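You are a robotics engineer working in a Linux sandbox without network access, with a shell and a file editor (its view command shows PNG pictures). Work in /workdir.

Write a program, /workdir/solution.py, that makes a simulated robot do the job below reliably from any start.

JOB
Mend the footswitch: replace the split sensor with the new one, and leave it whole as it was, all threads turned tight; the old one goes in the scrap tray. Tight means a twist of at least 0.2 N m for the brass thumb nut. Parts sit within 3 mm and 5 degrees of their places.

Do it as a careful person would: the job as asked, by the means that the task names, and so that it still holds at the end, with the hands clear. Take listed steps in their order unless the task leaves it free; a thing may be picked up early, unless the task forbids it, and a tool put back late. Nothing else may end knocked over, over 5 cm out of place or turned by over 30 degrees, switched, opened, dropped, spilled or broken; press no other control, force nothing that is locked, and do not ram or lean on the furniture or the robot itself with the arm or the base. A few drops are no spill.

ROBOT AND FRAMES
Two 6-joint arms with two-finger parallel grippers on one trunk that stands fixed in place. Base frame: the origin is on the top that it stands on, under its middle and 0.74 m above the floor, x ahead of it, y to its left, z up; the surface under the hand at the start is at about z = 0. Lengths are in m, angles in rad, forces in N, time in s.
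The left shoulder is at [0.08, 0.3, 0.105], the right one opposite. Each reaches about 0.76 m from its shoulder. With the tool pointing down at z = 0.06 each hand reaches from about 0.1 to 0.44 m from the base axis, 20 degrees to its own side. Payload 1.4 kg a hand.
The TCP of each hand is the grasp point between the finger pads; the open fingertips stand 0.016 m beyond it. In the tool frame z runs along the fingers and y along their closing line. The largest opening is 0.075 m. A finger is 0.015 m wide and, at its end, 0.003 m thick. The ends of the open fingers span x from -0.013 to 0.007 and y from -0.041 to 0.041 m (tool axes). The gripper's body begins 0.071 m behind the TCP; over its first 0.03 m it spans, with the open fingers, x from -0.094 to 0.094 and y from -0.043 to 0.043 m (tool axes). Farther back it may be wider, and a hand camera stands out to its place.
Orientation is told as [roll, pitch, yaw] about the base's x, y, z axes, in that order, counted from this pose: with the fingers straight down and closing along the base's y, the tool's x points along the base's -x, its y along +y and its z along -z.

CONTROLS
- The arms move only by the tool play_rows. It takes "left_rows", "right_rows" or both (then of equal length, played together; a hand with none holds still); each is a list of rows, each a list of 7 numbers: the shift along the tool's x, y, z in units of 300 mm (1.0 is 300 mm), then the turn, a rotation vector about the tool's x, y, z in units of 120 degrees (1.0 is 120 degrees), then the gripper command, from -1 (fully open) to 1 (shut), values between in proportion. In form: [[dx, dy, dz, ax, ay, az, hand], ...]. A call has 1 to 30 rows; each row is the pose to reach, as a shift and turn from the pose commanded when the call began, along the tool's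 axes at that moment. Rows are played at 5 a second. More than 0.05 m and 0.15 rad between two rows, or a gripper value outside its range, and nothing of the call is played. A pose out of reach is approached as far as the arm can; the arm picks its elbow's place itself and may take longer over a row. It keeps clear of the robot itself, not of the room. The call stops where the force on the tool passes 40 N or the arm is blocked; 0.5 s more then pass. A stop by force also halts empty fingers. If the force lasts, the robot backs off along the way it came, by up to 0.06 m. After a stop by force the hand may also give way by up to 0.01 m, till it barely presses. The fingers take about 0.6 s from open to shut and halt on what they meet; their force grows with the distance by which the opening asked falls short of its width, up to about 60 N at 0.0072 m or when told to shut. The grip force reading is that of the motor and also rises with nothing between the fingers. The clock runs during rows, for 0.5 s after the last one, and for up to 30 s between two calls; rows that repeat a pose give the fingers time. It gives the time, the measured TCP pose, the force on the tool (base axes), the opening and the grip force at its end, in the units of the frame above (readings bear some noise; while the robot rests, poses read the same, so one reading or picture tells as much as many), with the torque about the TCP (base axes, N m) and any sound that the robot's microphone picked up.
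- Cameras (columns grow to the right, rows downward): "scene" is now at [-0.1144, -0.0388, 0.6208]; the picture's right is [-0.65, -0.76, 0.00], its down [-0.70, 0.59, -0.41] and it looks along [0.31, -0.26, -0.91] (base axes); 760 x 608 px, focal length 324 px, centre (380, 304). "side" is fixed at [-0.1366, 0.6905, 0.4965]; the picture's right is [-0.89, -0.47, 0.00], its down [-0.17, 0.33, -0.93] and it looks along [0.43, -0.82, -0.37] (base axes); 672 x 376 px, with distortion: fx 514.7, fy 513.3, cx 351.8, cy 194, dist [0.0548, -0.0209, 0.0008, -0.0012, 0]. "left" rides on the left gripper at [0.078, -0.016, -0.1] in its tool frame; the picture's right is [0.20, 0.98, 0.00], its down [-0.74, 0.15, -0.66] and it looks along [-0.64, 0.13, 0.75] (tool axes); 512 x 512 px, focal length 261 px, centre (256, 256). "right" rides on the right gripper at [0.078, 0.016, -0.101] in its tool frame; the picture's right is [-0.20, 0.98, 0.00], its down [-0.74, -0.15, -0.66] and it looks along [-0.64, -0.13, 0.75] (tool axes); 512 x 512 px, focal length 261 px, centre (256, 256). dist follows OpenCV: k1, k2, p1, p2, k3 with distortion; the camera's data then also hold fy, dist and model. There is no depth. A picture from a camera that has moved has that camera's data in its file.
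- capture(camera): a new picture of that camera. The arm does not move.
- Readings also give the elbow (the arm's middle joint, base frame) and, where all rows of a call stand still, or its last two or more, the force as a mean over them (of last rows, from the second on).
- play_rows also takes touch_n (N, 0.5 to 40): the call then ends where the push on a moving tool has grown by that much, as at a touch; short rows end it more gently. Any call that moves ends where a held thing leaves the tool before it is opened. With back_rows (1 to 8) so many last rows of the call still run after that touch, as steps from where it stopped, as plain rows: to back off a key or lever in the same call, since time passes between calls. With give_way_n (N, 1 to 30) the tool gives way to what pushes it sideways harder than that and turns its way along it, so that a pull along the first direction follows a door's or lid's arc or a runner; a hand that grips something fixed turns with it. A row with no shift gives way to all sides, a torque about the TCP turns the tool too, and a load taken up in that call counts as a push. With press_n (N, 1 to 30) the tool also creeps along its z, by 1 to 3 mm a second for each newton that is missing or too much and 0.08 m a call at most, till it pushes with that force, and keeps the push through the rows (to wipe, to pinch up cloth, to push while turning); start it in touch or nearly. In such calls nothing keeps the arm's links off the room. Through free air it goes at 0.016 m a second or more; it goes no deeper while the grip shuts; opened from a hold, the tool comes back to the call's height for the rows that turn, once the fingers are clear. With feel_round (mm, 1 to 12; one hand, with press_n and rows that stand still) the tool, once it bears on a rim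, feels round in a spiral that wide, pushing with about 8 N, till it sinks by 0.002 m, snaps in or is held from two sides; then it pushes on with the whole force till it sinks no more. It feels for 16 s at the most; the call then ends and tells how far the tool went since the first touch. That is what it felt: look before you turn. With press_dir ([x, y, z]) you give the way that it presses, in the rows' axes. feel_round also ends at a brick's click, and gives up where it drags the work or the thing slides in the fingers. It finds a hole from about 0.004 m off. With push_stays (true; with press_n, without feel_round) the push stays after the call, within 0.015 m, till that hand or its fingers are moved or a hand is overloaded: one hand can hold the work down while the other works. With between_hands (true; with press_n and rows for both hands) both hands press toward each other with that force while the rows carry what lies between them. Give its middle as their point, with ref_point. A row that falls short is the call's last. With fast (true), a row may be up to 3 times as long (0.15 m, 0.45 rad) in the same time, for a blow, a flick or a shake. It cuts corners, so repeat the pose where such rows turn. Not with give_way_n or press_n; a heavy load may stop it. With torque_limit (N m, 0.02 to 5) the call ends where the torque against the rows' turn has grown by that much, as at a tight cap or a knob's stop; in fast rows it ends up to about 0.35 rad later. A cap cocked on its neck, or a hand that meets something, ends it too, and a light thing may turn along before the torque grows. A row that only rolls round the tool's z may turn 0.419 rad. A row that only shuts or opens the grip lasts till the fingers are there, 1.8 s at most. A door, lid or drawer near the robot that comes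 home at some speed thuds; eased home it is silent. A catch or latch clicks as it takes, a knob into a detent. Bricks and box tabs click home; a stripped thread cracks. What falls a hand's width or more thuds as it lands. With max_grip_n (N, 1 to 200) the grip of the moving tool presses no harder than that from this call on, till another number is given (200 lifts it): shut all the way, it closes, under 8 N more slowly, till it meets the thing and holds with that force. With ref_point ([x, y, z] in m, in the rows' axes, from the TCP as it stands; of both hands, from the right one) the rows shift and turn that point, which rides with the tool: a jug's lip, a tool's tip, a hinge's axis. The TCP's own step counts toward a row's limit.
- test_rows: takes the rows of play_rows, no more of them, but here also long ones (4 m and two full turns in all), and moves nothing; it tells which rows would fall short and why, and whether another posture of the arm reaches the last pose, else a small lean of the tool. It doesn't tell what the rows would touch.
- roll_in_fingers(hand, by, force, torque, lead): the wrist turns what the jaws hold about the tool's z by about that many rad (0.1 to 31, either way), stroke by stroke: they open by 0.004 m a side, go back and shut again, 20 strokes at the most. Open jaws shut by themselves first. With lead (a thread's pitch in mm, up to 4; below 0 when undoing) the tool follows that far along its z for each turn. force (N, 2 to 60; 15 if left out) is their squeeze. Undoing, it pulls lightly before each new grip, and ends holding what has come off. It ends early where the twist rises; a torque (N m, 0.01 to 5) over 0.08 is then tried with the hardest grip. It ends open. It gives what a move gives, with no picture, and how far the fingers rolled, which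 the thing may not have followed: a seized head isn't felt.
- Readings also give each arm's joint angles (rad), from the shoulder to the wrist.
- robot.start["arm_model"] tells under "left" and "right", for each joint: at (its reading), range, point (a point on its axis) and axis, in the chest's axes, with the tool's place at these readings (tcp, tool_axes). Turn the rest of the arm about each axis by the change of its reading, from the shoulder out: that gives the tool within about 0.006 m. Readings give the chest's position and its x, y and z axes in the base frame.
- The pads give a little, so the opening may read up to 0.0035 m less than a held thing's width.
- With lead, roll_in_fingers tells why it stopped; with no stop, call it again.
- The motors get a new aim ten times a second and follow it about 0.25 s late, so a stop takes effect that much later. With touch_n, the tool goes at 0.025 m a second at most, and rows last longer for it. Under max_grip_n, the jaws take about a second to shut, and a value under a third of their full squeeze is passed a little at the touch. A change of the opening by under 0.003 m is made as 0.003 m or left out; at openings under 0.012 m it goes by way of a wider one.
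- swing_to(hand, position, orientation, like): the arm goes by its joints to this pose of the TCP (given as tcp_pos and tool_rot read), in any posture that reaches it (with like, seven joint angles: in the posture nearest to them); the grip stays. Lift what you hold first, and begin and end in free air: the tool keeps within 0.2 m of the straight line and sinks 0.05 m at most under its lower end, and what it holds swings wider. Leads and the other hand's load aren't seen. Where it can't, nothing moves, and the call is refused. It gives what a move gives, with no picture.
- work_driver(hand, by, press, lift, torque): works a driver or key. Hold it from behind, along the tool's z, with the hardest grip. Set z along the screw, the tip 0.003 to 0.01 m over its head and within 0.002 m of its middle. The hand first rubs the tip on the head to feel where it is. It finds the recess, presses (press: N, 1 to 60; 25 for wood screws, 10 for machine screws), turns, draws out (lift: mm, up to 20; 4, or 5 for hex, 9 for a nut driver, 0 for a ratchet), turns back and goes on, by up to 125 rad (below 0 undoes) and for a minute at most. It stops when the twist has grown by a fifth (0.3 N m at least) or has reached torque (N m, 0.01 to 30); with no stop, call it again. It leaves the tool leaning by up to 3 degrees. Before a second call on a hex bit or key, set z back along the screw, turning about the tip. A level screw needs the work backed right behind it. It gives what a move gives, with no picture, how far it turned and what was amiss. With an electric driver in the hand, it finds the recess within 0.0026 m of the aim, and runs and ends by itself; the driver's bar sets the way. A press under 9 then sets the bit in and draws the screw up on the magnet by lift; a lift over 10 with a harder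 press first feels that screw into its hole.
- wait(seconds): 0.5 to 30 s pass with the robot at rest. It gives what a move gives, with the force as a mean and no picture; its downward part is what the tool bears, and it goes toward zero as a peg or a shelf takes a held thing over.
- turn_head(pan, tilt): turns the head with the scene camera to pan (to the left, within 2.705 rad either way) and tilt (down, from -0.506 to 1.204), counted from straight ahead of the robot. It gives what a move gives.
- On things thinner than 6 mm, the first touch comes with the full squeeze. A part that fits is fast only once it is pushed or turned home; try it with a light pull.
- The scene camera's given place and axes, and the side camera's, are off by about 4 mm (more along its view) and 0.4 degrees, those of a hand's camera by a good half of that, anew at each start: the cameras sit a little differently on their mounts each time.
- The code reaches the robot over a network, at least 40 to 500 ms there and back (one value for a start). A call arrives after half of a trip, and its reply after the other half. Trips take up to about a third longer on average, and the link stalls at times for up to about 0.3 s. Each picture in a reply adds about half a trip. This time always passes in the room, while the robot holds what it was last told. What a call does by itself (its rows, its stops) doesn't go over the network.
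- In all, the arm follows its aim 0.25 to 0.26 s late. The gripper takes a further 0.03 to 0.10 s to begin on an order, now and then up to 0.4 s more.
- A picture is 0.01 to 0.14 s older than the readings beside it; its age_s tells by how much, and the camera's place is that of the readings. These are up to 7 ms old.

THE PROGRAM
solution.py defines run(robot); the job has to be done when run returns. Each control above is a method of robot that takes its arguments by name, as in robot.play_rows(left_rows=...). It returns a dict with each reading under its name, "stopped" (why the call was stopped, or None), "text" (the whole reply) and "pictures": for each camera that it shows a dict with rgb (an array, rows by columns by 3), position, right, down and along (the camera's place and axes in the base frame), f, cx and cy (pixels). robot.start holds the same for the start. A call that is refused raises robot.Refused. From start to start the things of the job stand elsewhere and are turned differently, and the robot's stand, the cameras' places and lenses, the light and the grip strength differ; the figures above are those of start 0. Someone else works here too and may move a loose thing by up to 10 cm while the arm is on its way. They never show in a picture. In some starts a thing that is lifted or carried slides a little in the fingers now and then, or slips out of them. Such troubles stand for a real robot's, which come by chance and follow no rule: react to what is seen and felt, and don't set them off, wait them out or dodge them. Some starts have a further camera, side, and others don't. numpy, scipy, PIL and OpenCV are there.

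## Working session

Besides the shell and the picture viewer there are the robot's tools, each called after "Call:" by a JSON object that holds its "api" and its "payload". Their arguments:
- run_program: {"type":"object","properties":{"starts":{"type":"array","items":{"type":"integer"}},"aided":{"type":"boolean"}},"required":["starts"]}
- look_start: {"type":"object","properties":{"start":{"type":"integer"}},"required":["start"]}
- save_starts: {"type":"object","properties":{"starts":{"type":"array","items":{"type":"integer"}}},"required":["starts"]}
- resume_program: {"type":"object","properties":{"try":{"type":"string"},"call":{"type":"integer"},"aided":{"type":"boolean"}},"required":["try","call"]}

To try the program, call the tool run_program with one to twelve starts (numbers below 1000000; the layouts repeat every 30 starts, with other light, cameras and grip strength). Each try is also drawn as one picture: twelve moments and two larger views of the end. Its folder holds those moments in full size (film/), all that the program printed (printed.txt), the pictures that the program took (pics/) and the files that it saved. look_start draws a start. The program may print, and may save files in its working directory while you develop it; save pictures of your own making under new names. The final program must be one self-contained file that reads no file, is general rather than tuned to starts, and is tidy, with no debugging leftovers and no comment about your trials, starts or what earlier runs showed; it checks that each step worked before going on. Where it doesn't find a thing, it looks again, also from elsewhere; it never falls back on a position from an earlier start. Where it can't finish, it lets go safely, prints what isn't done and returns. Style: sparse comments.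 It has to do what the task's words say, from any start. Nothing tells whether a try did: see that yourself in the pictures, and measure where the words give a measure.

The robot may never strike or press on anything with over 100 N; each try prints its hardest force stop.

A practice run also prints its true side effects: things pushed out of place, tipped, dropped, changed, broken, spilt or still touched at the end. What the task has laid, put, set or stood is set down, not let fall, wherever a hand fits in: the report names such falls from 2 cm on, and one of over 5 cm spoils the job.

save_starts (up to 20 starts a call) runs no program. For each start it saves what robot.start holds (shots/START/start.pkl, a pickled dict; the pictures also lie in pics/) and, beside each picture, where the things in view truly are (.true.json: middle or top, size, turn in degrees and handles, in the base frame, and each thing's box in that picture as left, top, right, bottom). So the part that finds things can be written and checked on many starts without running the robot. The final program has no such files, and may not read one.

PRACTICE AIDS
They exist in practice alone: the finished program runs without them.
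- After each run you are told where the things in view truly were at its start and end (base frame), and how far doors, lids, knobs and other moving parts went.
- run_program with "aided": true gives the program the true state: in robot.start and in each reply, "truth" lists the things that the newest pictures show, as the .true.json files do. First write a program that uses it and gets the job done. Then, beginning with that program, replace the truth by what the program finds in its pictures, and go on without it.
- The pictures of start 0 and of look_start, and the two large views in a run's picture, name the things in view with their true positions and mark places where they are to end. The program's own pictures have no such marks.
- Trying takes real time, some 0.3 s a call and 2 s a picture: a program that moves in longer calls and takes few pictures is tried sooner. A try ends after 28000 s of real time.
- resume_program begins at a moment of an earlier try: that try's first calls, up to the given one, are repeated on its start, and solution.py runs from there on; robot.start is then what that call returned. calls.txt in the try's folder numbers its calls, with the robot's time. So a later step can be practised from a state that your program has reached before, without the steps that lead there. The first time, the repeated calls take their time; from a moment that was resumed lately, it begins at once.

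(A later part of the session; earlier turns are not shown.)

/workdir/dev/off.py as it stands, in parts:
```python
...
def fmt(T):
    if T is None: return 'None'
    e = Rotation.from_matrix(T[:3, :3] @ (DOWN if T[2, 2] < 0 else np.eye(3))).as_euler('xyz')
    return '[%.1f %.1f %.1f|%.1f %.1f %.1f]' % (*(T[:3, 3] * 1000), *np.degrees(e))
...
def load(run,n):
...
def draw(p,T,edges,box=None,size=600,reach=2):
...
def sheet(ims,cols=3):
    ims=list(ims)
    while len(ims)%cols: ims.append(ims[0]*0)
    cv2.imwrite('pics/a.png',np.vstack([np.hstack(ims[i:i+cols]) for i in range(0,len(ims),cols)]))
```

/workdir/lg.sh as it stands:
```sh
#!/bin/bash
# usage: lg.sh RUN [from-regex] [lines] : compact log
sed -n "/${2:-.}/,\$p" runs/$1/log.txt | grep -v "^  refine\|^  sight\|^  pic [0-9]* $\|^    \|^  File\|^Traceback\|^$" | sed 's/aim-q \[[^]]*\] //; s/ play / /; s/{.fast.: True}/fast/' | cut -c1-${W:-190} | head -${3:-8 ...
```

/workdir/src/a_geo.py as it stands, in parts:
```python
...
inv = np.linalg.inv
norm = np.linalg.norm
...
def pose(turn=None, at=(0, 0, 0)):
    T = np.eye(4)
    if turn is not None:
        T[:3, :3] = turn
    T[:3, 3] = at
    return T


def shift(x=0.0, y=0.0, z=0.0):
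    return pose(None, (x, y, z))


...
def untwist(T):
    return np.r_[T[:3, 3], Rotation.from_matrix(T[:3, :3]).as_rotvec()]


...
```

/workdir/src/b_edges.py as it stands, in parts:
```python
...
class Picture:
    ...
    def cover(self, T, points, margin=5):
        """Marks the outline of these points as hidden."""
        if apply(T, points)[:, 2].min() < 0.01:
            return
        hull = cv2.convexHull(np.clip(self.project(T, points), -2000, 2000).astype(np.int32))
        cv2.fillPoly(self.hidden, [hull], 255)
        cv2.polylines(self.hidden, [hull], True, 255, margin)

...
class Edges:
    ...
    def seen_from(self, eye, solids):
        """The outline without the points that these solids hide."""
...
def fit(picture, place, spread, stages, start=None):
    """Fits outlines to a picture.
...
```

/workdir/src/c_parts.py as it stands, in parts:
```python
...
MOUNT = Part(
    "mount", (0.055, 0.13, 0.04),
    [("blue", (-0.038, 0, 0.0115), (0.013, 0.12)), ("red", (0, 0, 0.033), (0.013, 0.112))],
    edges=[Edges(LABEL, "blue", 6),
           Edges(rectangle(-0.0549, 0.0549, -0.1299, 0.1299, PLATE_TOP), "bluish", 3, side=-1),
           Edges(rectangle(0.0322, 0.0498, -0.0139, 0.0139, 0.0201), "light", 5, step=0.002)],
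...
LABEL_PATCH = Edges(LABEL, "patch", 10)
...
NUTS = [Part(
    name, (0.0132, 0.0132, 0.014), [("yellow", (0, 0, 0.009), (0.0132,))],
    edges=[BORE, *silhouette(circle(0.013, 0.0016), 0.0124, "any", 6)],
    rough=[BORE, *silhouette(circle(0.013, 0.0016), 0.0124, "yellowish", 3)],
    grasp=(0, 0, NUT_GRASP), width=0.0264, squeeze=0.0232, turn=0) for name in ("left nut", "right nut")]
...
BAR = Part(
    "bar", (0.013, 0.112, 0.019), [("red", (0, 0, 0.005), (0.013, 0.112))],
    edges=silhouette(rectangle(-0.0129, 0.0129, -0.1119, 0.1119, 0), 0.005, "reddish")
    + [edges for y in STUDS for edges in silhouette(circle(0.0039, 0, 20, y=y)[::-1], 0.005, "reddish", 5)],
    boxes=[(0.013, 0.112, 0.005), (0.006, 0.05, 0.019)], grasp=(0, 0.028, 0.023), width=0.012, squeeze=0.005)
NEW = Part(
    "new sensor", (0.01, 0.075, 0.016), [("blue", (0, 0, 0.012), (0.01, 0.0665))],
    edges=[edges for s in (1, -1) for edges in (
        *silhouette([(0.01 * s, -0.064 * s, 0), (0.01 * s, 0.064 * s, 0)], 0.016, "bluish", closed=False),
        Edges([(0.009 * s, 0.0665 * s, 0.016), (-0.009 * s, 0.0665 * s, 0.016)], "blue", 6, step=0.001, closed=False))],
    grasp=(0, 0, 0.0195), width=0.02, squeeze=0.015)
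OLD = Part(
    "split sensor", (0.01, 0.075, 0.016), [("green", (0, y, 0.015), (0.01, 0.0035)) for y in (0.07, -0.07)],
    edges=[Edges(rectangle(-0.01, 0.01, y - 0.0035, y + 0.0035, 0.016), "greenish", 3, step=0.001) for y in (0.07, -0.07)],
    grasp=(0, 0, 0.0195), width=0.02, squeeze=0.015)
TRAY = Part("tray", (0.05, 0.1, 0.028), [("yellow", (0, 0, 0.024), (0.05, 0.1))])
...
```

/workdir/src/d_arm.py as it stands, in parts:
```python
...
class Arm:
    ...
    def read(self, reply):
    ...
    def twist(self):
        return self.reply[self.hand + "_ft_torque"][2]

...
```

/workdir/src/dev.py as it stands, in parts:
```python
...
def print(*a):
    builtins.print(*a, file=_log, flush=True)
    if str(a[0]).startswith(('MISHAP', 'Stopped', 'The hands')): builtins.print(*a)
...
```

```bash
cd /workdir && W=210 ./lg.sh 018_start116 "checkpoint baron" 75 | grep -v "spot mount"
```

```text
=== checkpoint baron call 180 sim 326.6 real 606
  328s l 1  [-0.9 28.7 77.1|-0.3 0.4 -90.1] w24.4 F [-0.1, 0.8, -1.4] M 0.03 G 0.0  
  331s l 9  [35.6 110.3 85.8|0.2 0.1 -30.0] w37.4 F [2.1, -1.3, 1.1] M -0.01 G 0.1  
  spot left nut [38.0 110.5 10.2|0.0 0.0 0.0] 0.95
  332s l 3  [35.5 112.0 45.6|0.1 -0.1 -29.9] w37.4 F [-0.3, -0.1, 1.2] M -0.01 G 0.2  
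  spot left nut [37.2 111.6 10.2|0.0 0.0 0.0] 0.95
  333s l 2  [34.9 109.9 28.5|-0.1 -0.1 -30.2] w37.4 F [0.9, -0.9, 1.5] M 0.0 G 0.0  
  335s l 1  [34.3 109.8 28.0|-0.1 0.0 -30.2] w26.0 F [0.6, 0.1, 1.3] M 0.02 G 26.1  
  held [-0.1 0.4 -0.6|-0.0 -0.0 0.0] 0.71 [35.2 110.8 10.2|-0.1 -0.0 60.0]
  337s l 7  [34.7 110.8 65.1|0.1 0.1 -30.0] w26.0 F [-0.3, 1.7, -1.9] M 0.03 G 26.8  
  pic 61 brass thumb nut [0.242, 0.171, 0.055] yaw -9.0 tilt 0 z [0.048, 0.062]
  held [-0.4 0.9 0.4|-2.0 -0.0 0.0] 0.62 [36.0 110.3 46.1|2.0 -0.0 60.0]
  338s l 3  [-1.4 96.5 66.2|-0.1 -2.1 -45.0] w26.0 F [2.1, -1.9, -0.3] M 0.01 G 26.5  
  pic 62 brass thumb nut [0.205, 0.157, 0.056] yaw -24.0 tilt 2 z [0.048, 0.063]
  held [-0.3 0.8 0.4|-2.0 -0.0 0.0] 0.69 [-0.9 96.2 47.0|0.2 -0.0 44.9]
  340s l 1  [-0.3 97.4 64.6|0.1 -2.2 -45.1] w26.0 F [-0.6, 0.0, -1.3] M 0.0 G 26.1  
  pic 63 brass thumb nut [0.206, 0.157, 0.055] yaw -24.0 tilt 2 z [0.047, 0.062]
  held [-0.2 0.8 0.4|-2.0 -0.0 0.0] 0.55 [0.5 96.1 45.8|-0.2 -0.1 44.7]
  miss 1.02
  341s l 1  [-1.0 98.0 65.0|0.1 -1.9 -44.7] w26.0 F [-1.9, 0.7, -1.4] M -0.02 G 26.3  
  pic 64 brass thumb nut [0.206, 0.158, 0.055] yaw -23.0 tilt 2 z [0.047, 0.062]
  held [-0.2 0.8 0.3|-2.0 -0.0 0.0] 0.5 [0.5 97.1 46.2|0.0 -0.1 45.4]
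  miss 0.48
  342s l 3  [-0.2 96.2 55.2|0.1 -2.4 -45.3] w26.0 F [0.4, 0.7, 1.5] M 0.04 G 26.5  
  pic 65 brass thumb nut [0.207, 0.157, 0.045] yaw -23.0 tilt 0 z [0.038, 0.052]
  held [-0.3 0.8 0.3|-2.0 -0.0 0.0] 0.74 [1.6 96.1 36.6|-0.4 -0.1 45.0]
  343s l 1  [0.4 97.0 55.5|0.1 -2.4 -45.1] w39.0 F [0.4, 1.0, -0.4] M 0.03 G 0.0  
  344s l 3  [0.6 97.0 77.5|-0.0 -2.2 -45.0] w39.0 F [1.6, -0.9, -1.0] M -0.02 G 0.1  
  349s l 19  [-1.8 96.9 80.6|0.1 0.0 78.9] w39.0 F [1.6, -0.3, 0.8] M 0.01 G 0.1  
  pic 66 brass thumb nut [0.207, 0.157, 0.045] yaw -23.0 tilt 0 z [0.038, 0.052]
  350s l 3  [-1.4 97.0 56.4|0.2 0.1 79.2] w39.0 F [-0.3, -0.6, 1.5] M 0.02 G 0.0  
  pic 67 brass thumb nut [0.207, 0.157, 0.045] yaw -23.0 tilt 0 z [0.038, 0.052]
  357s l 27 fast [-0.1 97.7 55.7|-0.2 -0.3 78.7] w38.2 F [2.0, -0.9, -0.1] M -0.04 G 0.2  
  363s l 27 fast [-1.5 95.4 55.3|0.3 0.4 79.0] w37.7 F [2.3, -1.0, 1.5] M -0.03 G 0.0  
  pic 68 brass thumb nut [0.207, 0.157, 0.044] yaw -160.0 tilt 0 z [0.037, 0.051]
  370s l 27 fast [-0.5 97.1 53.8|-0.3 -0.3 78.9] w38.0 F [1.5, -0.3, 0.6] M 0.01 G 0.0  
  376s l 27 fast [-1.1 96.3 53.1|0.1 0.1 79.0] w38.0 F [0.9, 0.8, -1.3] M -0.05 G 0.1  
  383s l 27 fast [0.9 96.7 52.5|-0.2 -0.3 78.8] w37.7 F [2.5, 0.3, 0.7] M -0.01 G 0.1  
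  390s l 27 fast [-0.5 97.1 52.2|0.1 0.0 79.0] w38.2 F [1.0, -0.5, -0.3] M -0.01 G 0.0  
  396s l 27 fast [-1.1 96.6 51.3|-0.1 -0.1 78.7] w38.2 F [0.9, 0.2, -0.1] M -0.01 G 0.0  
  403s l 27 fast [-0.2 97.2 51.0|-0.2 0.1 78.8] w37.4 F [2.5, -0.9, 0.8] M 0.01 G 0.2  
  404s l 1  [0.1 97.3 50.1|0.4 -0.0 73.3] w37.4 F [-0.4, -0.8, 0.4] M 0.03 G 0.1  
  405s l 1  [0.7 97.3 49.9|0.2 -0.1 73.3] w25.7 F [0.2, -0.2, -0.2] M -0.01 G 55.6  
  406s l 3 fast [0.5 96.2 50.0|-0.1 0.0 49.6] w25.7 F [-0.8, -0.2, 0.0] M 0.03 G 56.1  
  408s l 3 fast [0.7 96.2 49.9|-0.1 -0.1 25.2] w25.7 F [-1.9, 1.1, 0.1] M 0.07 G 55.8  
  409s l 3 fast [0.9 95.6 49.8|-0.4 -0.0 0.8] w25.7 F [-0.9, 1.1, 0.7] M 0.07 G 55.3  
  410s l 3 fast [0.8 95.3 49.9|-0.3 -0.4 -23.0] w25.7 F [0.7, 1.8, 0.9] M 0.04 G 54.9  
  411s l 3 fast [0.6 95.0 49.8|-0.4 -0.5 -46.9] w25.7 F [0.4, 1.6, -0.6] M 0.07 G 55.3  
  412s l 3 fast [0.3 95.0 50.1|-0.2 -0.9 -71.1] w25.7 F [4.3, -0.5, 0.0] M 0.07 G 55.6  
  414s l 3 fast [-0.3 94.6 50.0|-0.0 -0.6 -95.4] w25.7 F [3.1, -2.5, -0.5] M 0.05 G 55.0  
  415s l 3 fast [-0.6 94.8 49.7|0.2 -0.6 -118.7] w25.7 F [0.7, -3.2, 0.7] M 0.15 G 55.6  
  416s l 3 fast [-0.9 94.9 49.7|0.2 -0.6 -123.6] w25.7 F [1.6, -0.9, 0.5] M 0.1 G 55.5  
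  417s l 3 fast [-1.1 94.7 49.6|0.2 -0.6 -128.0] w25.7 F [1.1, -0.2, 1.0] M 0.2 G 55.5  
  418s l 3 fast [-1.1 94.9 49.7|0.3 -0.6 -133.1] w25.7 F [1.1, -2.5, -0.3] M 0.28 G 55.4  
  420s l 3 fast [-1.0 95.2 49.6|0.2 -0.8 -137.7] w25.7 F [1.2, -4.8, -0.5] M 0.36 G 55.5  
  421s l 3 fast [-0.3 95.7 50.0|0.5 -0.5 -143.8] w25.7 F [2.6, -2.3, -0.4] M 0.32 G 54.9  
  422s l 3 fast [-0.8 95.4 50.0|0.6 -0.4 -149.3] w25.2 F [2.4, -2.0, 0.1] M 0.16 G 52.8  
  423s l 3 fast [-0.3 95.9 49.8|0.5 -0.4 -154.0] w25.0 F [0.9, -2.6, -0.4] M 0.25 G 50.9  
  424s l 3 fast [-0.6 96.1 49.9|0.7 -0.7 -158.2] w24.7 F [-0.2, -2.6, -0.2] M 0.36 G 49.6  
  426s l 3 fast [-0.5 96.1 49.9|0.7 -0.9 -162.5] w24.7 F [-1.0, -2.6, 0.4] M 0.48 G 49.8  
  427s l 1  [0.1 97.0 51.0|0.4 -0.2 -165.2] w37.7 F [-0.1, -1.5, -1.1] M 0.0 G 0.1  
MISHAP the left nut is not seen on its stud
<run_path>.Mishap: the left nut is not seen on its stud
  428s l 3  [-1.2 97.4 80.3|0.6 -0.0 -165.3] w37.7 F [1.3, 0.6, 0.0] M 0.01 G 0.0  
  429s r 1  [68.2 -424.7 124.4|-0.0 -0.1 -17.4] w37.7 F [-0.3, -0.3, -0.6] M -0.01 G 0.1  
  432s l 12  [0.4 98.5 85.8|-0.1 0.1 -89.9] w37.7 F [-1.5, 1.0, 0.1] M -0.01 G 0.1  
  spot left nut [4.0 83.0 10.2|0.0 0.0 0.0] 1.0
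  433s l 1  [2.2 82.2 77.2|0.1 0.4 -89.9] w37.7 F [-2.9, 2.4, -0.5] M -0.01 G 0.1  
  434s l 3  [4.0 83.6 46.7|0.4 0.1 -90.2] w37.7 F [0.7, 0.0, 1.6] M 0.02 G 0.0  
  spot left nut [2.9 81.5 10.2|0.0 0.0 0.0] 1.03
  436s l 2  [3.5 81.5 29.8|-0.1 0.0 -90.6] w37.7 F [-0.6, 1.0, 0.9] M -0.03 G 0.0  
  437s l 1  [0.1 82.5 29.0|-1.2 0.1 -90.3] w29.1 F [-0.1, -1.4, 1.5] M -0.06 G 56.3  
MISHAP the fingers missed the left nut
<run_path>.Mishap: the fingers missed the left nut
  438s l 1  [1.1 81.7 28.8|-1.0 -0.0 -90.4] w38.2 F [0.6, 0.2, 0.7] M 0.02 G 0.0  
```

View /workdir/runs/018_start105/film.png

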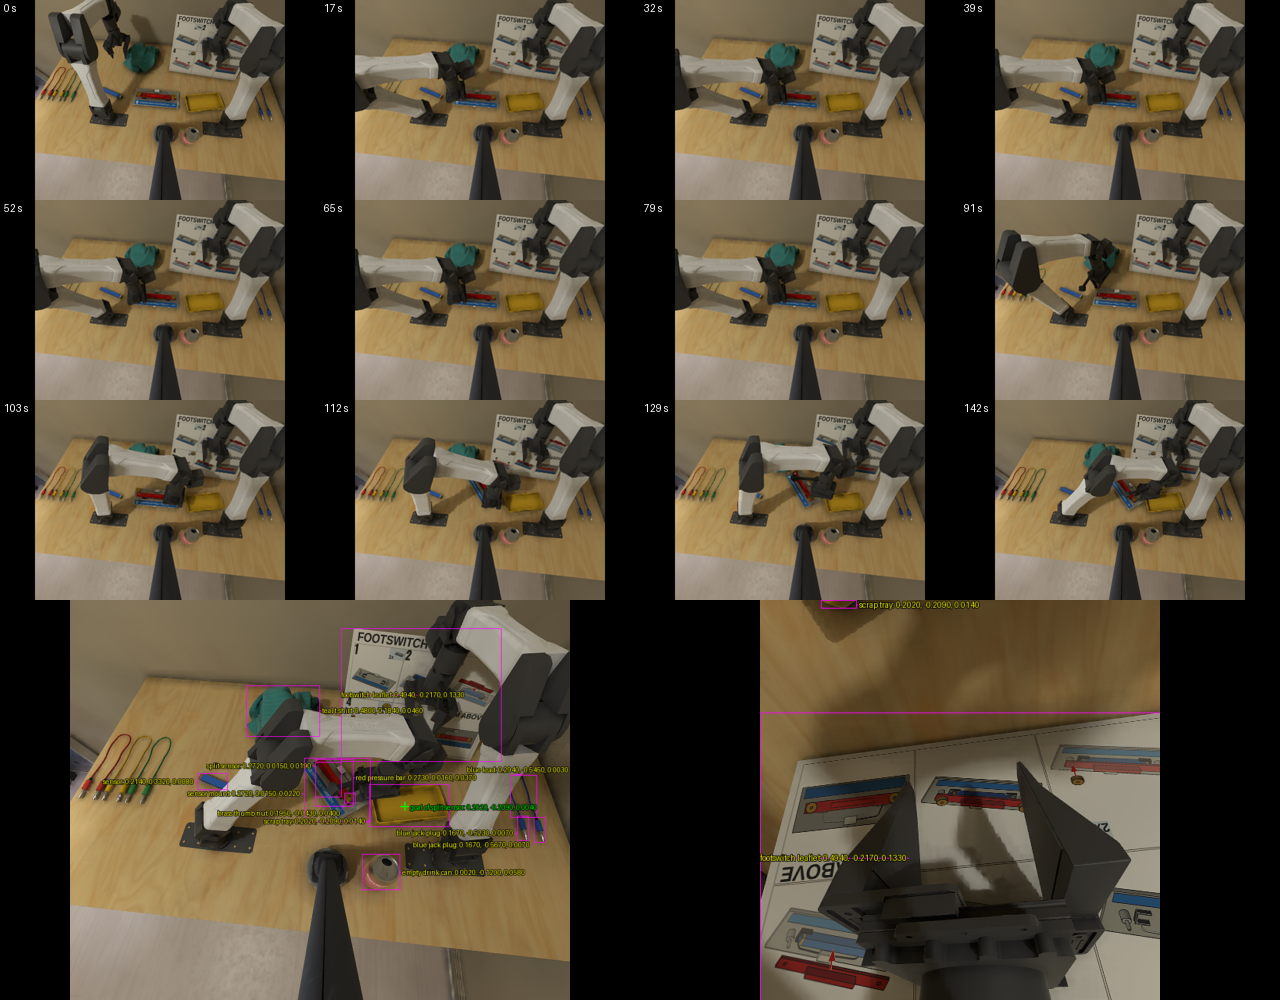

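```bash
cd /workdir && sed -n 8,70p runs/018_start105/log.txt | cut -c1-330 | grep -v "^  pic\|^  sight"; ls runs/018_start105/film runs/018_start105/pics | head -60
```

```text
=== checkpoint survey call 4 sim 10.8 real 28
  17s play l 16  [-1.1 97.5 80.1|0.2 -0.2 -166.0] aim-q [ -6.  -1.   4.   4.  -1. -11.] w38.0 F [0.4, -1.5, 1.2] M 0.03 G 0.0  
  refine [-0.1 97.0 32.2|0.0 -0.0 0.0] 40 56
  18s play l 3  [-0.9 97.5 50.6|-0.3 -0.2 -166.1] aim-q [  5.   4.   9. -10.   7.   2.] w38.0 F [0.0, 0.2, 0.9] M -0.05 G 0.0  
  refine [-0.1 97.0 32.5|0.0 -0.0 0.0] 34 53
  25s play l 27 {'fast': True} [0.7 97.5 52.6|-0.2 0.2 -166.2] aim-q [-5. -9. 11. -1.  1. -6.] w37.8 F [0.7, -1.9, 1.0] M 0.04 G 0.0  
  32s play l 27 {'fast': True} [-1.8 96.4 52.4|0.2 -0.2 -166.3] aim-q [-11.  -3.   5.   4.   0. -10.] w38.4 F [1.0, -1.6, -0.5] M 0.01 G 0.0  
  refine [-0.1 97.1 34.0|-0.0 -0.0 0.0] 32 56
  39s play l 27 {'fast': True} [0.1 98.1 53.7|-0.0 0.3 -166.1] aim-q [-7. -2.  5.  3.  0. -9.] w38.0 F [-1.0, -0.1, 0.4] M 0.04 G 0.1  
  45s play l 27 {'fast': True} [-1.5 97.3 53.7|0.2 -0.2 -166.0] aim-q [ -7.  -1.   2.   5.   0. -11.] w38.2 F [1.3, -1.7, 1.0] M 0.04 G 0.0  
  52s play l 27 {'fast': True} [0.5 97.4 55.3|0.1 0.2 -166.4] aim-q [-4. -4.  7.  3.  3. -1.] w38.2 F [-0.7, -1.0, 0.6] M 0.04 G 0.0  
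  58s play l 27 {'fast': True} [-0.3 96.2 55.5|0.2 -0.3 -166.1] aim-q [-3. -7.  9.  4.  2. -5.] w38.4 F [0.9, -0.8, -0.3] M 0.05 G 0.0  
  refine [-0.2 97.2 36.4|-0.0 -0.0 0.0] 36 56
  65s play l 27 {'fast': True} [0.1 97.5 56.4|-0.1 0.2 -166.3] aim-q [-7. -4.  8.  1.  1. -6.] w38.6 F [-0.2, -0.8, 0.8] M 0.01 G 0.2  
  72s play l 27 {'fast': True} [-2.1 97.3 56.5|0.2 -0.3 -166.5] aim-q [-7.  1.  3.  1.  2. -3.] w37.6 F [0.9, -1.6, 1.2] M 0.04 G 0.0  
  79s play l 27 {'fast': True} [0.1 97.1 57.7|-0.2 0.2 -166.4] aim-q [-8. -8. 10.  0.  1. -5.] w37.6 F [0.3, -0.6, -0.4] M 0.07 G 0.0  
  85s play l 27 {'fast': True} [-1.2 97.0 57.6|0.2 -0.3 -166.4] aim-q [-5. -2.  4.  3.  2. -2.] w37.8 F [1.0, -0.5, 0.6] M 0.02 G 0.1  
  88s play l 8 {'fast': True} [1.2 96.6 57.4|-0.0 -0.1 -41.4] aim-q [-2.  5. -3. -4.  5.  4.] w25.8 F [-1.5, 1.1, -0.5] M -0.05 G 27.1  
  refine [0.5 96.6 38.5|-0.1 0.1 48.5] 34 42
  refine [0.9 96.4 37.4|1.4 0.1 48.5] 40 42
  held [-0.0 -0.5 0.7|-0.0 0.0 -0.0] 0.81 [0.5 96.6 38.5|-0.1 0.1 48.5]
  89s play l 2  [-0.4 96.9 66.9|-0.3 -0.1 -41.7] aim-q [  0.  -2. -13.   5.  -2.  -3.] w25.8 F [-1.7, 0.6, -1.6] M 0.0 G 27.4  
  refine [-0.3 97.2 48.1|-0.2 0.2 48.4] 21 42
  refine [0.0 96.9 47.1|2.2 0.2 48.4] 28 42
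  held [-0.2 -0.2 1.8|-2.4 0.0 -0.0] 0.67 [0.0 96.9 47.1|2.2 0.2 48.4]
  91s play l 2  [35.8 111.5 66.7|0.0 -2.1 -29.6] aim-q [ -4.   3. -10.  -3.   5.   1.] w25.8 F [-1.6, 0.3, -1.7] M 0.01 G 26.7  
  refine [35.3 111.5 46.5|0.4 0.0 60.2] 26 43
  refine [35.4 111.6 46.3|1.7 0.0 60.2] 23 43
  held [-0.3 -0.1 1.8|-2.4 0.0 -0.0] 0.6 [35.3 111.5 46.5|0.4 0.0 60.2]
  93s play l 3  [34.8 110.7 38.5|-0.1 -2.5 -30.3] aim-q [ 2. 13.  1. -2. -4. -3.] w25.8 F [0.2, 1.4, 0.5] M -0.04 G 26.6  
  94s play l 1  [34.9 111.6 32.2|0.0 -2.1 -29.5] aim-q [-4.  8.  4. -7. -1. -2.] w25.8 F [-0.1, 0.4, 1.0] M -0.04 G 26.8  
  95s play l 1  [35.5 111.2 31.1|-0.1 -2.2 -30.1] aim-q [  1.  13.  16. -22.   3.  -3.] w25.8 F [0.9, -0.3, 5.0] M 0.05 G 26.5  
  96s play l 1  [35.1 111.1 31.4|-0.1 -2.2 -30.1] aim-q [  0.  15.  15. -23.   3.  -4.] w39.0 F [-0.8, -0.6, -0.5] M 0.01 G 0.2  
  98s play l 5  [33.8 111.9 78.9|-0.3 -1.9 -29.9] aim-q [  2.  -8. -12.   3.  -2.   5.] w39.0 F [-0.7, 0.7, -1.3] M 0.02 G 0.1  
=== checkpoint undo0 call 31 sim 97.7 real 166
  103s play l 23  [-1.7 -96.3 81.1|-0.0 0.1 173.5] aim-q [  1.  13. -11.   2.   4.  -4.] w39.0 F [-0.7, -0.1, 0.2] M 0.03 G 0.1  
  refine [-0.1 -97.0 32.3|-0.0 -0.0 0.0] 43 56
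  105s play l 3  [-0.6 -96.5 51.5|0.0 -0.2 173.9] aim-q [ 0.  9.  8. -8. -2.  6.] w39.0 F [0.2, 0.3, 1.3] M 0.01 G 0.1  
  refine [-0.1 -97.1 32.0|0.0 -0.0 0.0] 43 56
  112s play l 27 {'fast': True} [-2.9 -83.6 47.8|-2.0 -1.5 178.6] aim-q [  1.  -9.  -1. -37.  17. -81.] w40.1 F [-0.8, -1.8, 0.6] M 0.82 G 20.9  
  114s play l 27 {'fast': True} [2.2 -98.3 51.2|-0.0 -0.5 -60.4] aim-q [  117.  -253.   364.  -107.     5. -2078.] w23.8 F [1.2, -1.1, -0.4] M -0.02 G 0.1 stopped in row 8 (left hand): the held thing left the tool; the commanded pose is now the measured one ['stopped in row 8 (left hand): the held thing left the tool; the comman
  115s play l 0 restart [2.0 -98.7 51.1|-0.0 -0.5 -60.5] aim-q [-1. -1.  2. -0.  0.  1.] w23.8 F [-0.5, -0.1, 0.5] M 0.01 G 0.0  
MISHAP the left arm was stopped
runs/018_start105/film:
00_0s.png
01_17s.png
02_32s.png
03_39s.png
04_52s.png
05_65s.png
06_79s.png
07_91s.png
08_103s.png
09_112s.png
10_129s.png
11_142s.png

runs/018_start105/pics:
000_left.json
000_left.png
000_right.json
000_right.png
000_scene.json
000_scene.png
000_side.json
000_side.png
004_left.json
004_left.png
005_left.json
005_left.png
008_left.json
008_left.png
010_left.json
010_left.png
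015_left.json
015_left.png
024_left.json
024_left.png
034_left.json
034_left.png
036_left.json
036_left.png
039_left.json
039_left.png
048_left.json
048_left.png
050_left.json
050_left.png
058_left.json
058_left.png
060_left.json
060_left.png
062_left.json
062_left.png
065_left.json
065_left.png
067_left.json
067_left.png
070_left.json
070_left.png
072_left.json
072_left.png
076_left.json
```

```bash
cd /workdir && python3 - <<'E'
import cv2,numpy as np,pickle
ims=[]
for f in ('08_103s','09_112s','10_129s'):
    im=cv2.imread(f'runs/018_start105/film/{f}.png'); print(im.shape)
    h,w=im.shape[:2]
    ims.append(cv2.resize(im[int(h*.25):int(h*.7),int(w*.3):int(w*.75)],(640,512),interpolation=cv2.INTER_CUBIC))
b=[cv2.resize(pickle.load(open(f'runs/018_start105/k{n:03d}.pkl','rb'))['rgb'][...,::-1].copy(),(640,640)) for n in (8,9,10)]
cv2.imwrite('pics/a.png',np.vstack([np.hstack(ims),np.hstack(b)]))
E
grep -n "^3[3-9]\|^ *3[3-9]" runs/018_start105/calls.txt | cut -c1-200
```

```text
(400, 640, 3)
(400, 640, 3)
(400, 640, 3)
33:33 103.2 s capture
34:34 104.7 s play_rows
35:35 104.9 s capture
36:36 111.9 s play_rows
37:37 114.5 s play_rows
38:38 115.3 s swing_to
39:39 116.5 s play_rows
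```

View /workdir/pics/a.png

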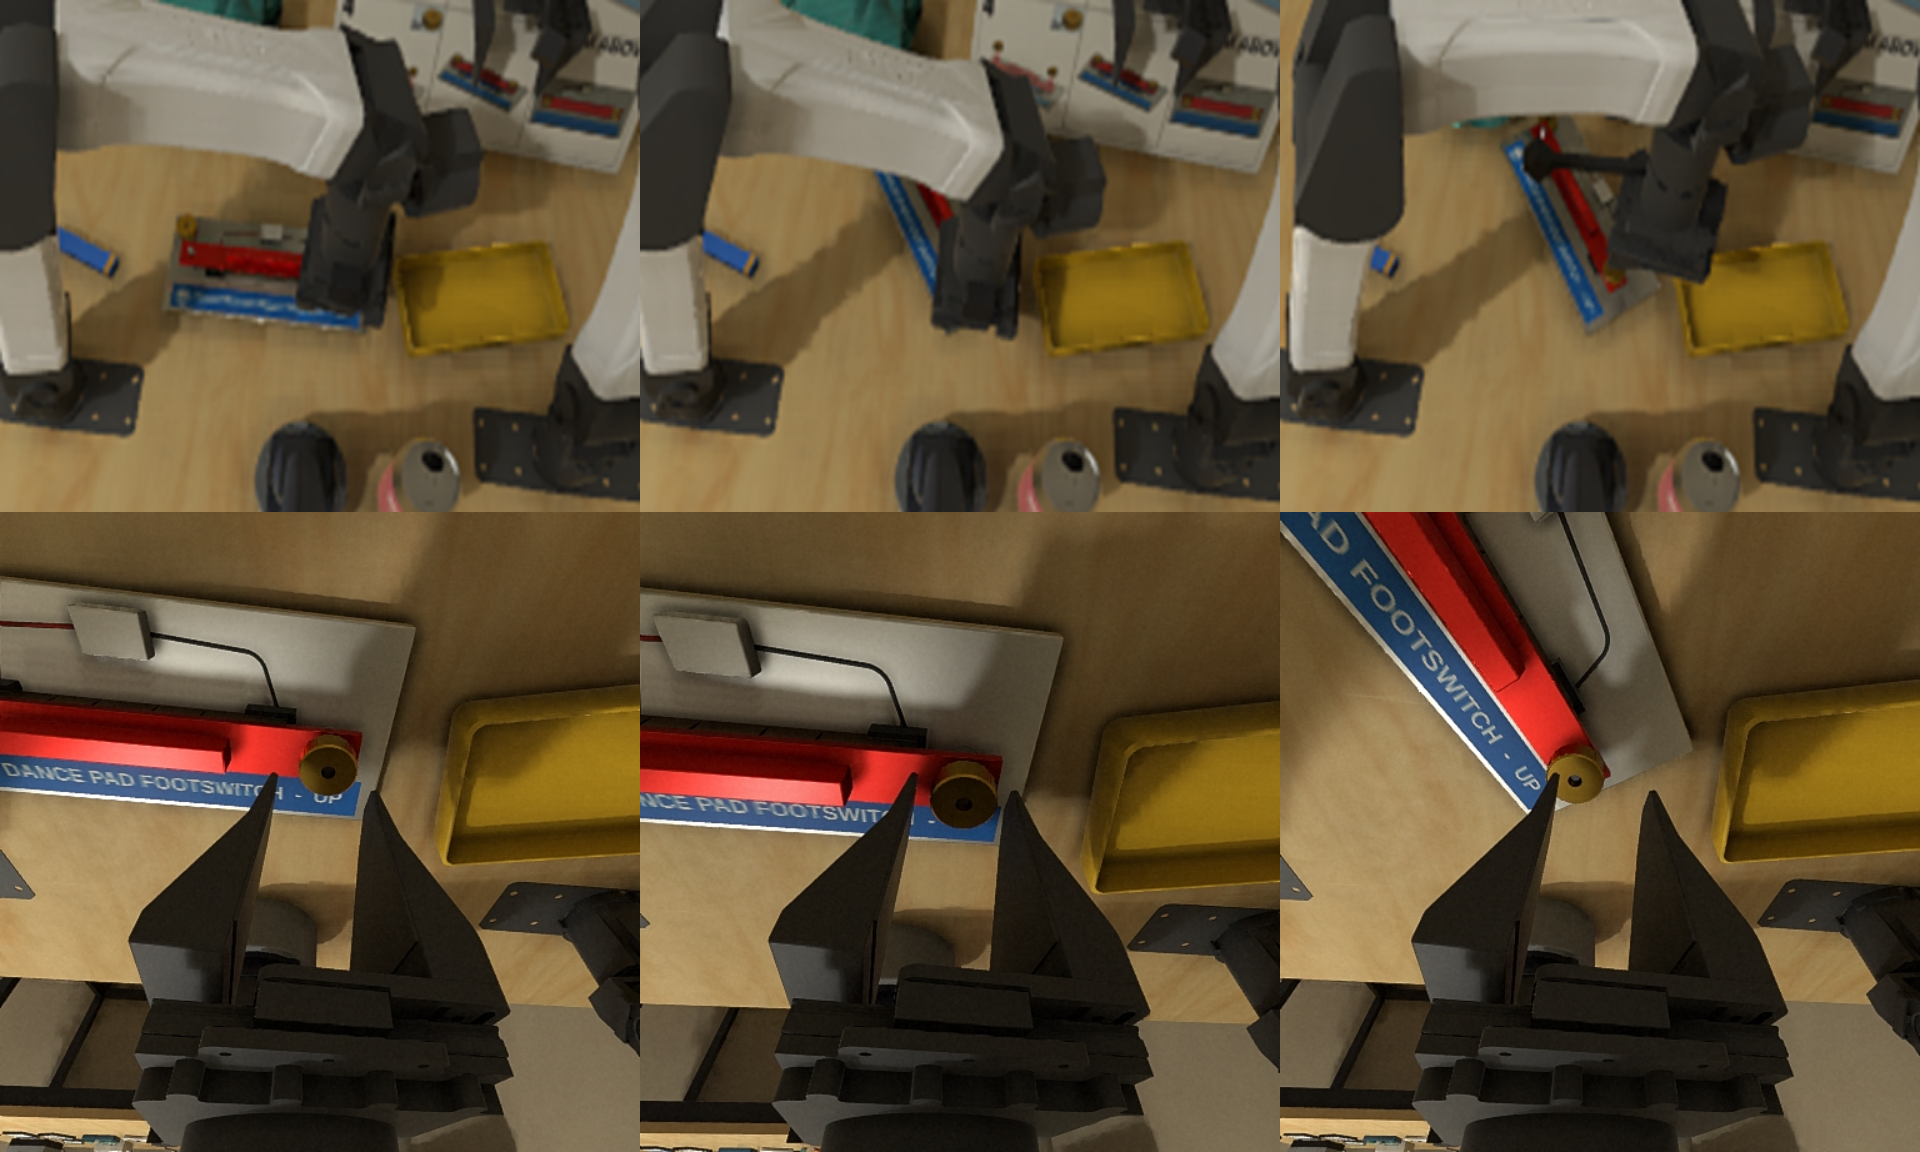

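```bash
cd /workdir && cat >> dev/off.py <<'E'
PARTS={p.name:p for p in (*NUTS,BAR,NEW,OLD,TRAY)}
def solids_of(p):
    at={PARTS[k]:T for k,T in p.k['at'].items()}
    if p.k['load']: at[PARTS[p.k['load']]]=p.tool@p.k['held']
    return [(T,b) for part,T in at.items() if T is not None and part is not TRAY for b in part.boxes]
def prep(run,n):
    p=load(run,n)
    if p.k['load']: p.cover(inv(p.k['eye'])@p.k['held'],PARTS[p.k['load']].corners,3)
    return p
E
cat > dev/t10.py <<'E'
exec(open('dev/off.py').read())
QUIET=True
p=prep('018_start114',1)
S=solids_of(p); E=[e.seen_from(p.pose[:3,3],S) for e in (LABEL_PATCH,*MOUNT.edges)]
a=draw(p,np.eye(4),E[1:],box=np.array([130,80,200]),size=700,reach=10)
p2=copy.copy(p); p2.rgb=np.dstack([p.channel['patch']*2.5]*3)
b=draw(p2,np.eye(4),E[:1],box=np.array([130,80,200]),size=700,reach=16)
sheet([a,b],2)
E
python3 dev/t10.py
```

```text
(no output)
```

View /workdir/pics/a.png

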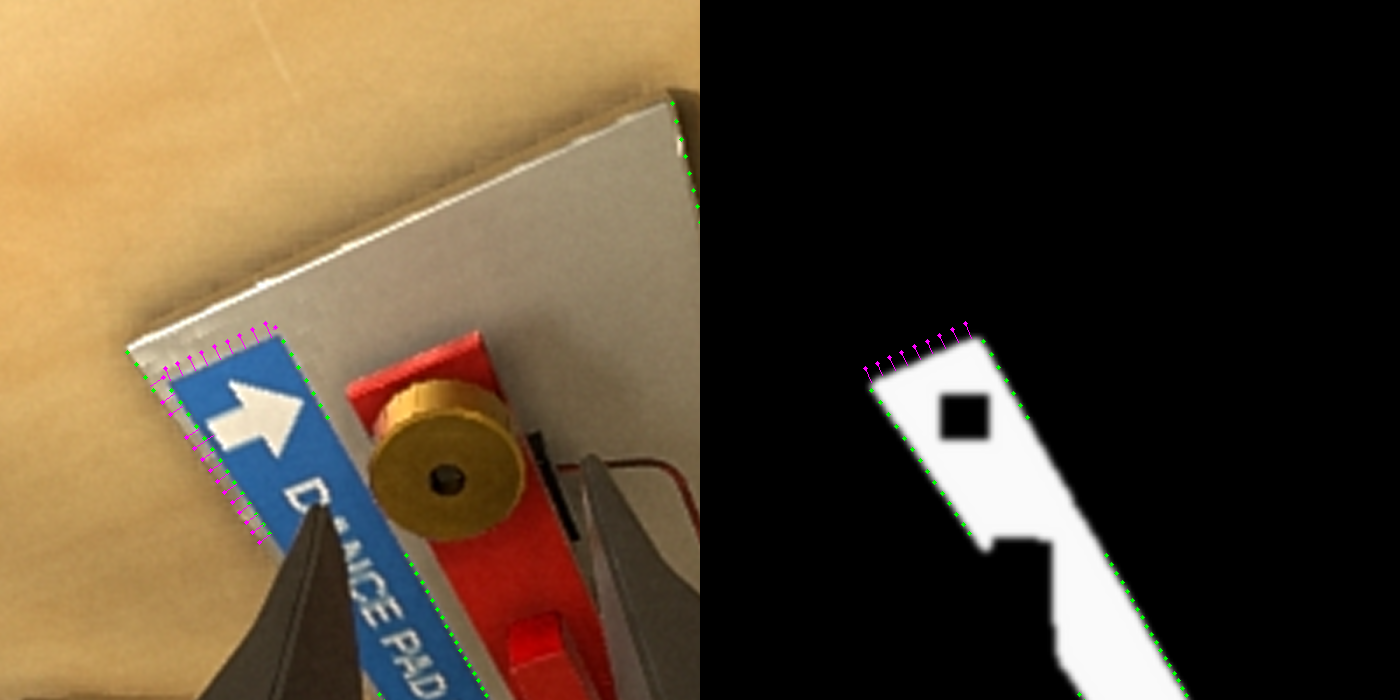

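```bash
cd /workdir && cat > dev/ref.py <<'E'
exec(open('dev/off.py').read())
import glob,os
QUIET=True
def free_fit(p,T0=np.eye(4),sig=(.005,.005,.005,.02,.02,.02)):
    S=solids_of(p); patch,label,plate,box=[e.seen_from(p.pose[:3,3],S) for e in (LABEL_PATCH,*MOUNT.edges)]
    C=p.tool; V=inv(p.pose)
    best=None
    for dy in (0,0.004,-0.004):
        place=lambda x: V@C@twist(x)@inv(C)@shift(0,dy)@T0
        x,cov,good,seen=fit(p,place,np.diag(np.array(sig)**2),[([patch,box],10),([label,box],6),([label,plate,box],3),([label,plate,box],2),([label,plate,box],2)])
        if best is None or good>best[2]: best=(inv(V)@place(x),cov,good,seen)
    return best
if __name__=='__main__':
  for run in sys.argv[1:]:
    out=[]
    for f in sorted(glob.glob(f'runs/{run}/k[0-9]*.pkl')):
        n=int(f[-7:-4]); p=prep(run,n)
        if not p.k['mounted']: continue
        M,cov,good,seen=free_fit(p)
        tool=inv(M)@p.tool
        tm=[t for t in (p.k['truth'] or []) if t['name']=='sensor mount']
        out.append(dict(n=n,q=p.k['q'],hand=p.k['hand'],eye=p.k['eye'],tool=tool,cov=cov,good=good,seen=seen,online=p.tool,load=p.k['load'],true=(tm[0]['centre'],tm[0]['yaw']) if tm else None,width=p.k['width']))
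        d=untwist(inv(p.tool)@tool)
        if norm(d[:3])>0.0012 or good<0.55*seen: print(run,n,fmt(tool),'d',d[:3]*1000,np.degrees(d[3:]),'sd',np.sqrt(np.diag(cov))[:3]*1000,good,seen)
    pickle.dump(out,open(f'runs/{run}/ref.pkl','wb')); print(run,len(out))
E
time python3 dev/ref.py 018_start103 018_start104 018_start107 018_start116 018_start114 018_start105
```

```text
018_start103 16 [-0.6 26.7 67.6|-0.9 0.7 -89.9] d [-1.47  0.64  0.24] [0.55 0.24 0.11] sd [0.42 0.39 0.19] 252 299
018_start103 29 [-15.8 -139.2 115.6|-0.5 -0.0 -34.7] d [ 0.42  0.71 -0.88] [ 0.4  -0.05  0.13] sd [0.71 0.88 0.95] 157 183
018_start103 26
018_start104 15 [2.1 27.0 100.0|-0.6 0.0 -89.6] d [-0.92  1.34  0.4 ] [0.79 0.18 0.04] sd [0.5  0.71 0.26] 261 312
018_start104 41 [74.2 68.7 42.3|0.6 0.0 -89.7] d [ 0.06  0.23 -1.93] [-0.67 -0.01  0.04] sd [1.02 0.52 0.77] 82 132
018_start104 53 [0.9 27.5 68.6|-0.9 -0.1 -90.3] d [-1.03  0.97  0.44] [0.78 0.13 0.  ] sd [0.43 0.43 0.2 ] 247 286
018_start104 65 [0.3 96.0 56.7|-0.9 0.6 149.6] d [ 1.1   1.26 -1.95] [0.74 0.39 0.26] sd [0.35 0.24 0.28] 103 122
018_start104 88
018_start107 38 [76.6 71.0 40.8|0.2 -0.2 -89.7] d [ 1.54 -0.08 -0.97] [-0.39 -0.08 -0.18] sd [1.   0.58 0.85] 88 136
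018_start107 39 [76.6 69.7 21.6|0.2 -0.0 -90.2] d [ 0.69 -0.77  0.33] [-0.15 -0.04  0.06] sd [1.63 2.07 3.26] 61 114
018_start107 81
018_start116 31 [3.1 -274.6 67.5|-0.2 -0.9 70.0] d [ 2.57 -1.15 -1.29] [ 0.01 -0.24 -0.04] sd [3.03 1.55 3.24] 88 89
018_start116 47 [79.9 68.1 85.7|0.2 0.5 -90.2] d [-0.59  0.2  -1.3 ] [-0.23  0.28  0.19] sd [1.22 0.5  0.8 ] 172 235
018_start116 66 [0.1 94.2 81.6|0.9 0.7 78.8] d [-0.17 -1.46  0.  ] [-0.91  0.21 -0.02] sd [0.38 0.64 0.22] 168 191
018_start116 67 [-0.7 96.3 56.6|1.4 0.5 79.0] d [ 0.26 -1.33 -0.07] [-1.03  0.26  0.04] sd [0.57 0.49 0.22] 140 161
018_start116 68 [0.7 96.3 55.3|1.2 0.6 79.1] d [-0.25 -1.21  0.08] [-1.01  0.31  0.02] sd [0.52 0.45 0.22] 145 163
018_start116 72 [0.1 98.0 50.5|0.7 0.6 -165.2] d [ 0.16 -1.14 -0.62] [-0.2   0.45 -0.06] sd [0.45 1.12 0.81] 90 152
018_start116 76 [1.4 87.2 47.1|0.1 0.0 -90.2] d [ 1.54 -0.1  -0.  ] [-0.11  0.06 -0.07] sd [0.23 0.39 0.24] 98 133
018_start116 96 [8.7 109.9 46.4|1.1 0.1 44.4] d [ 0.63 -1.08 -0.93] [-0.62 -0.08  0.05] sd [0.26 0.26 0.25] 135 174
018_start116 88
018_start114 1 [5.0 103.4 80.1|-0.3 -0.4 -101.7] d [3.32 0.45 0.72] [ 0.73 -0.55 -0.06] sd [0.35 0.83 0.4 ] 198 271
018_start114 36
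018_start105 10 [14.5 -56.3 77.0|-0.7 -0.9 -129.9] d [-2.6   3.45  0.74] [ 0.46 -0.63 -0.11] sd [0.59 0.59 0.64] 147 279
018_start105 11 [0.9 -95.2 77.4|-0.9 -0.7 -136.9] d [1.31 0.36 0.8 ] [ 0.59 -0.65 -0.1 ] sd [0.92 1.06 0.56] 119 201
018_start105 12 [-0.3 -100.9 87.1|-0.6 -0.3 -89.9] d [-3.97  0.54 -0.2 ] [ 0.37 -0.03  0.01] sd [0.81 0.88 0.62] 89 208
018_start105 13 [0.2 -44.3 100.7|0.3 -0.1 -44.9] d [ 2.87  2.79 -0.06] [ 0.02 -0.06  0.01] sd [3.56 3.58 0.74] 130 276
018_start105 14 [0.5 -53.7 67.5|0.1 0.0 -44.9] d [-2.82 -2.83  0.25] [-0.11 -0.   -0.04] sd [3.54 3.55 0.59] 113 245
018_start105 15 [1.2 -49.1 51.4|0.1 -0.2 -45.1] d [1.48 1.45 0.02] [-0.01 -0.01  0.  ] sd [0.44 0.36 0.51] 112 236
018_start105 16 [1.2 -54.7 51.5|0.1 0.1 -45.2] d [-2.88 -2.78  0.4 ] [-0.08  0.1   0.02] sd [3.55 3.53 0.51] 109 232
018_start105 18
real	0m49.210s
user	0m48.569s
sys	0m0.344s
```

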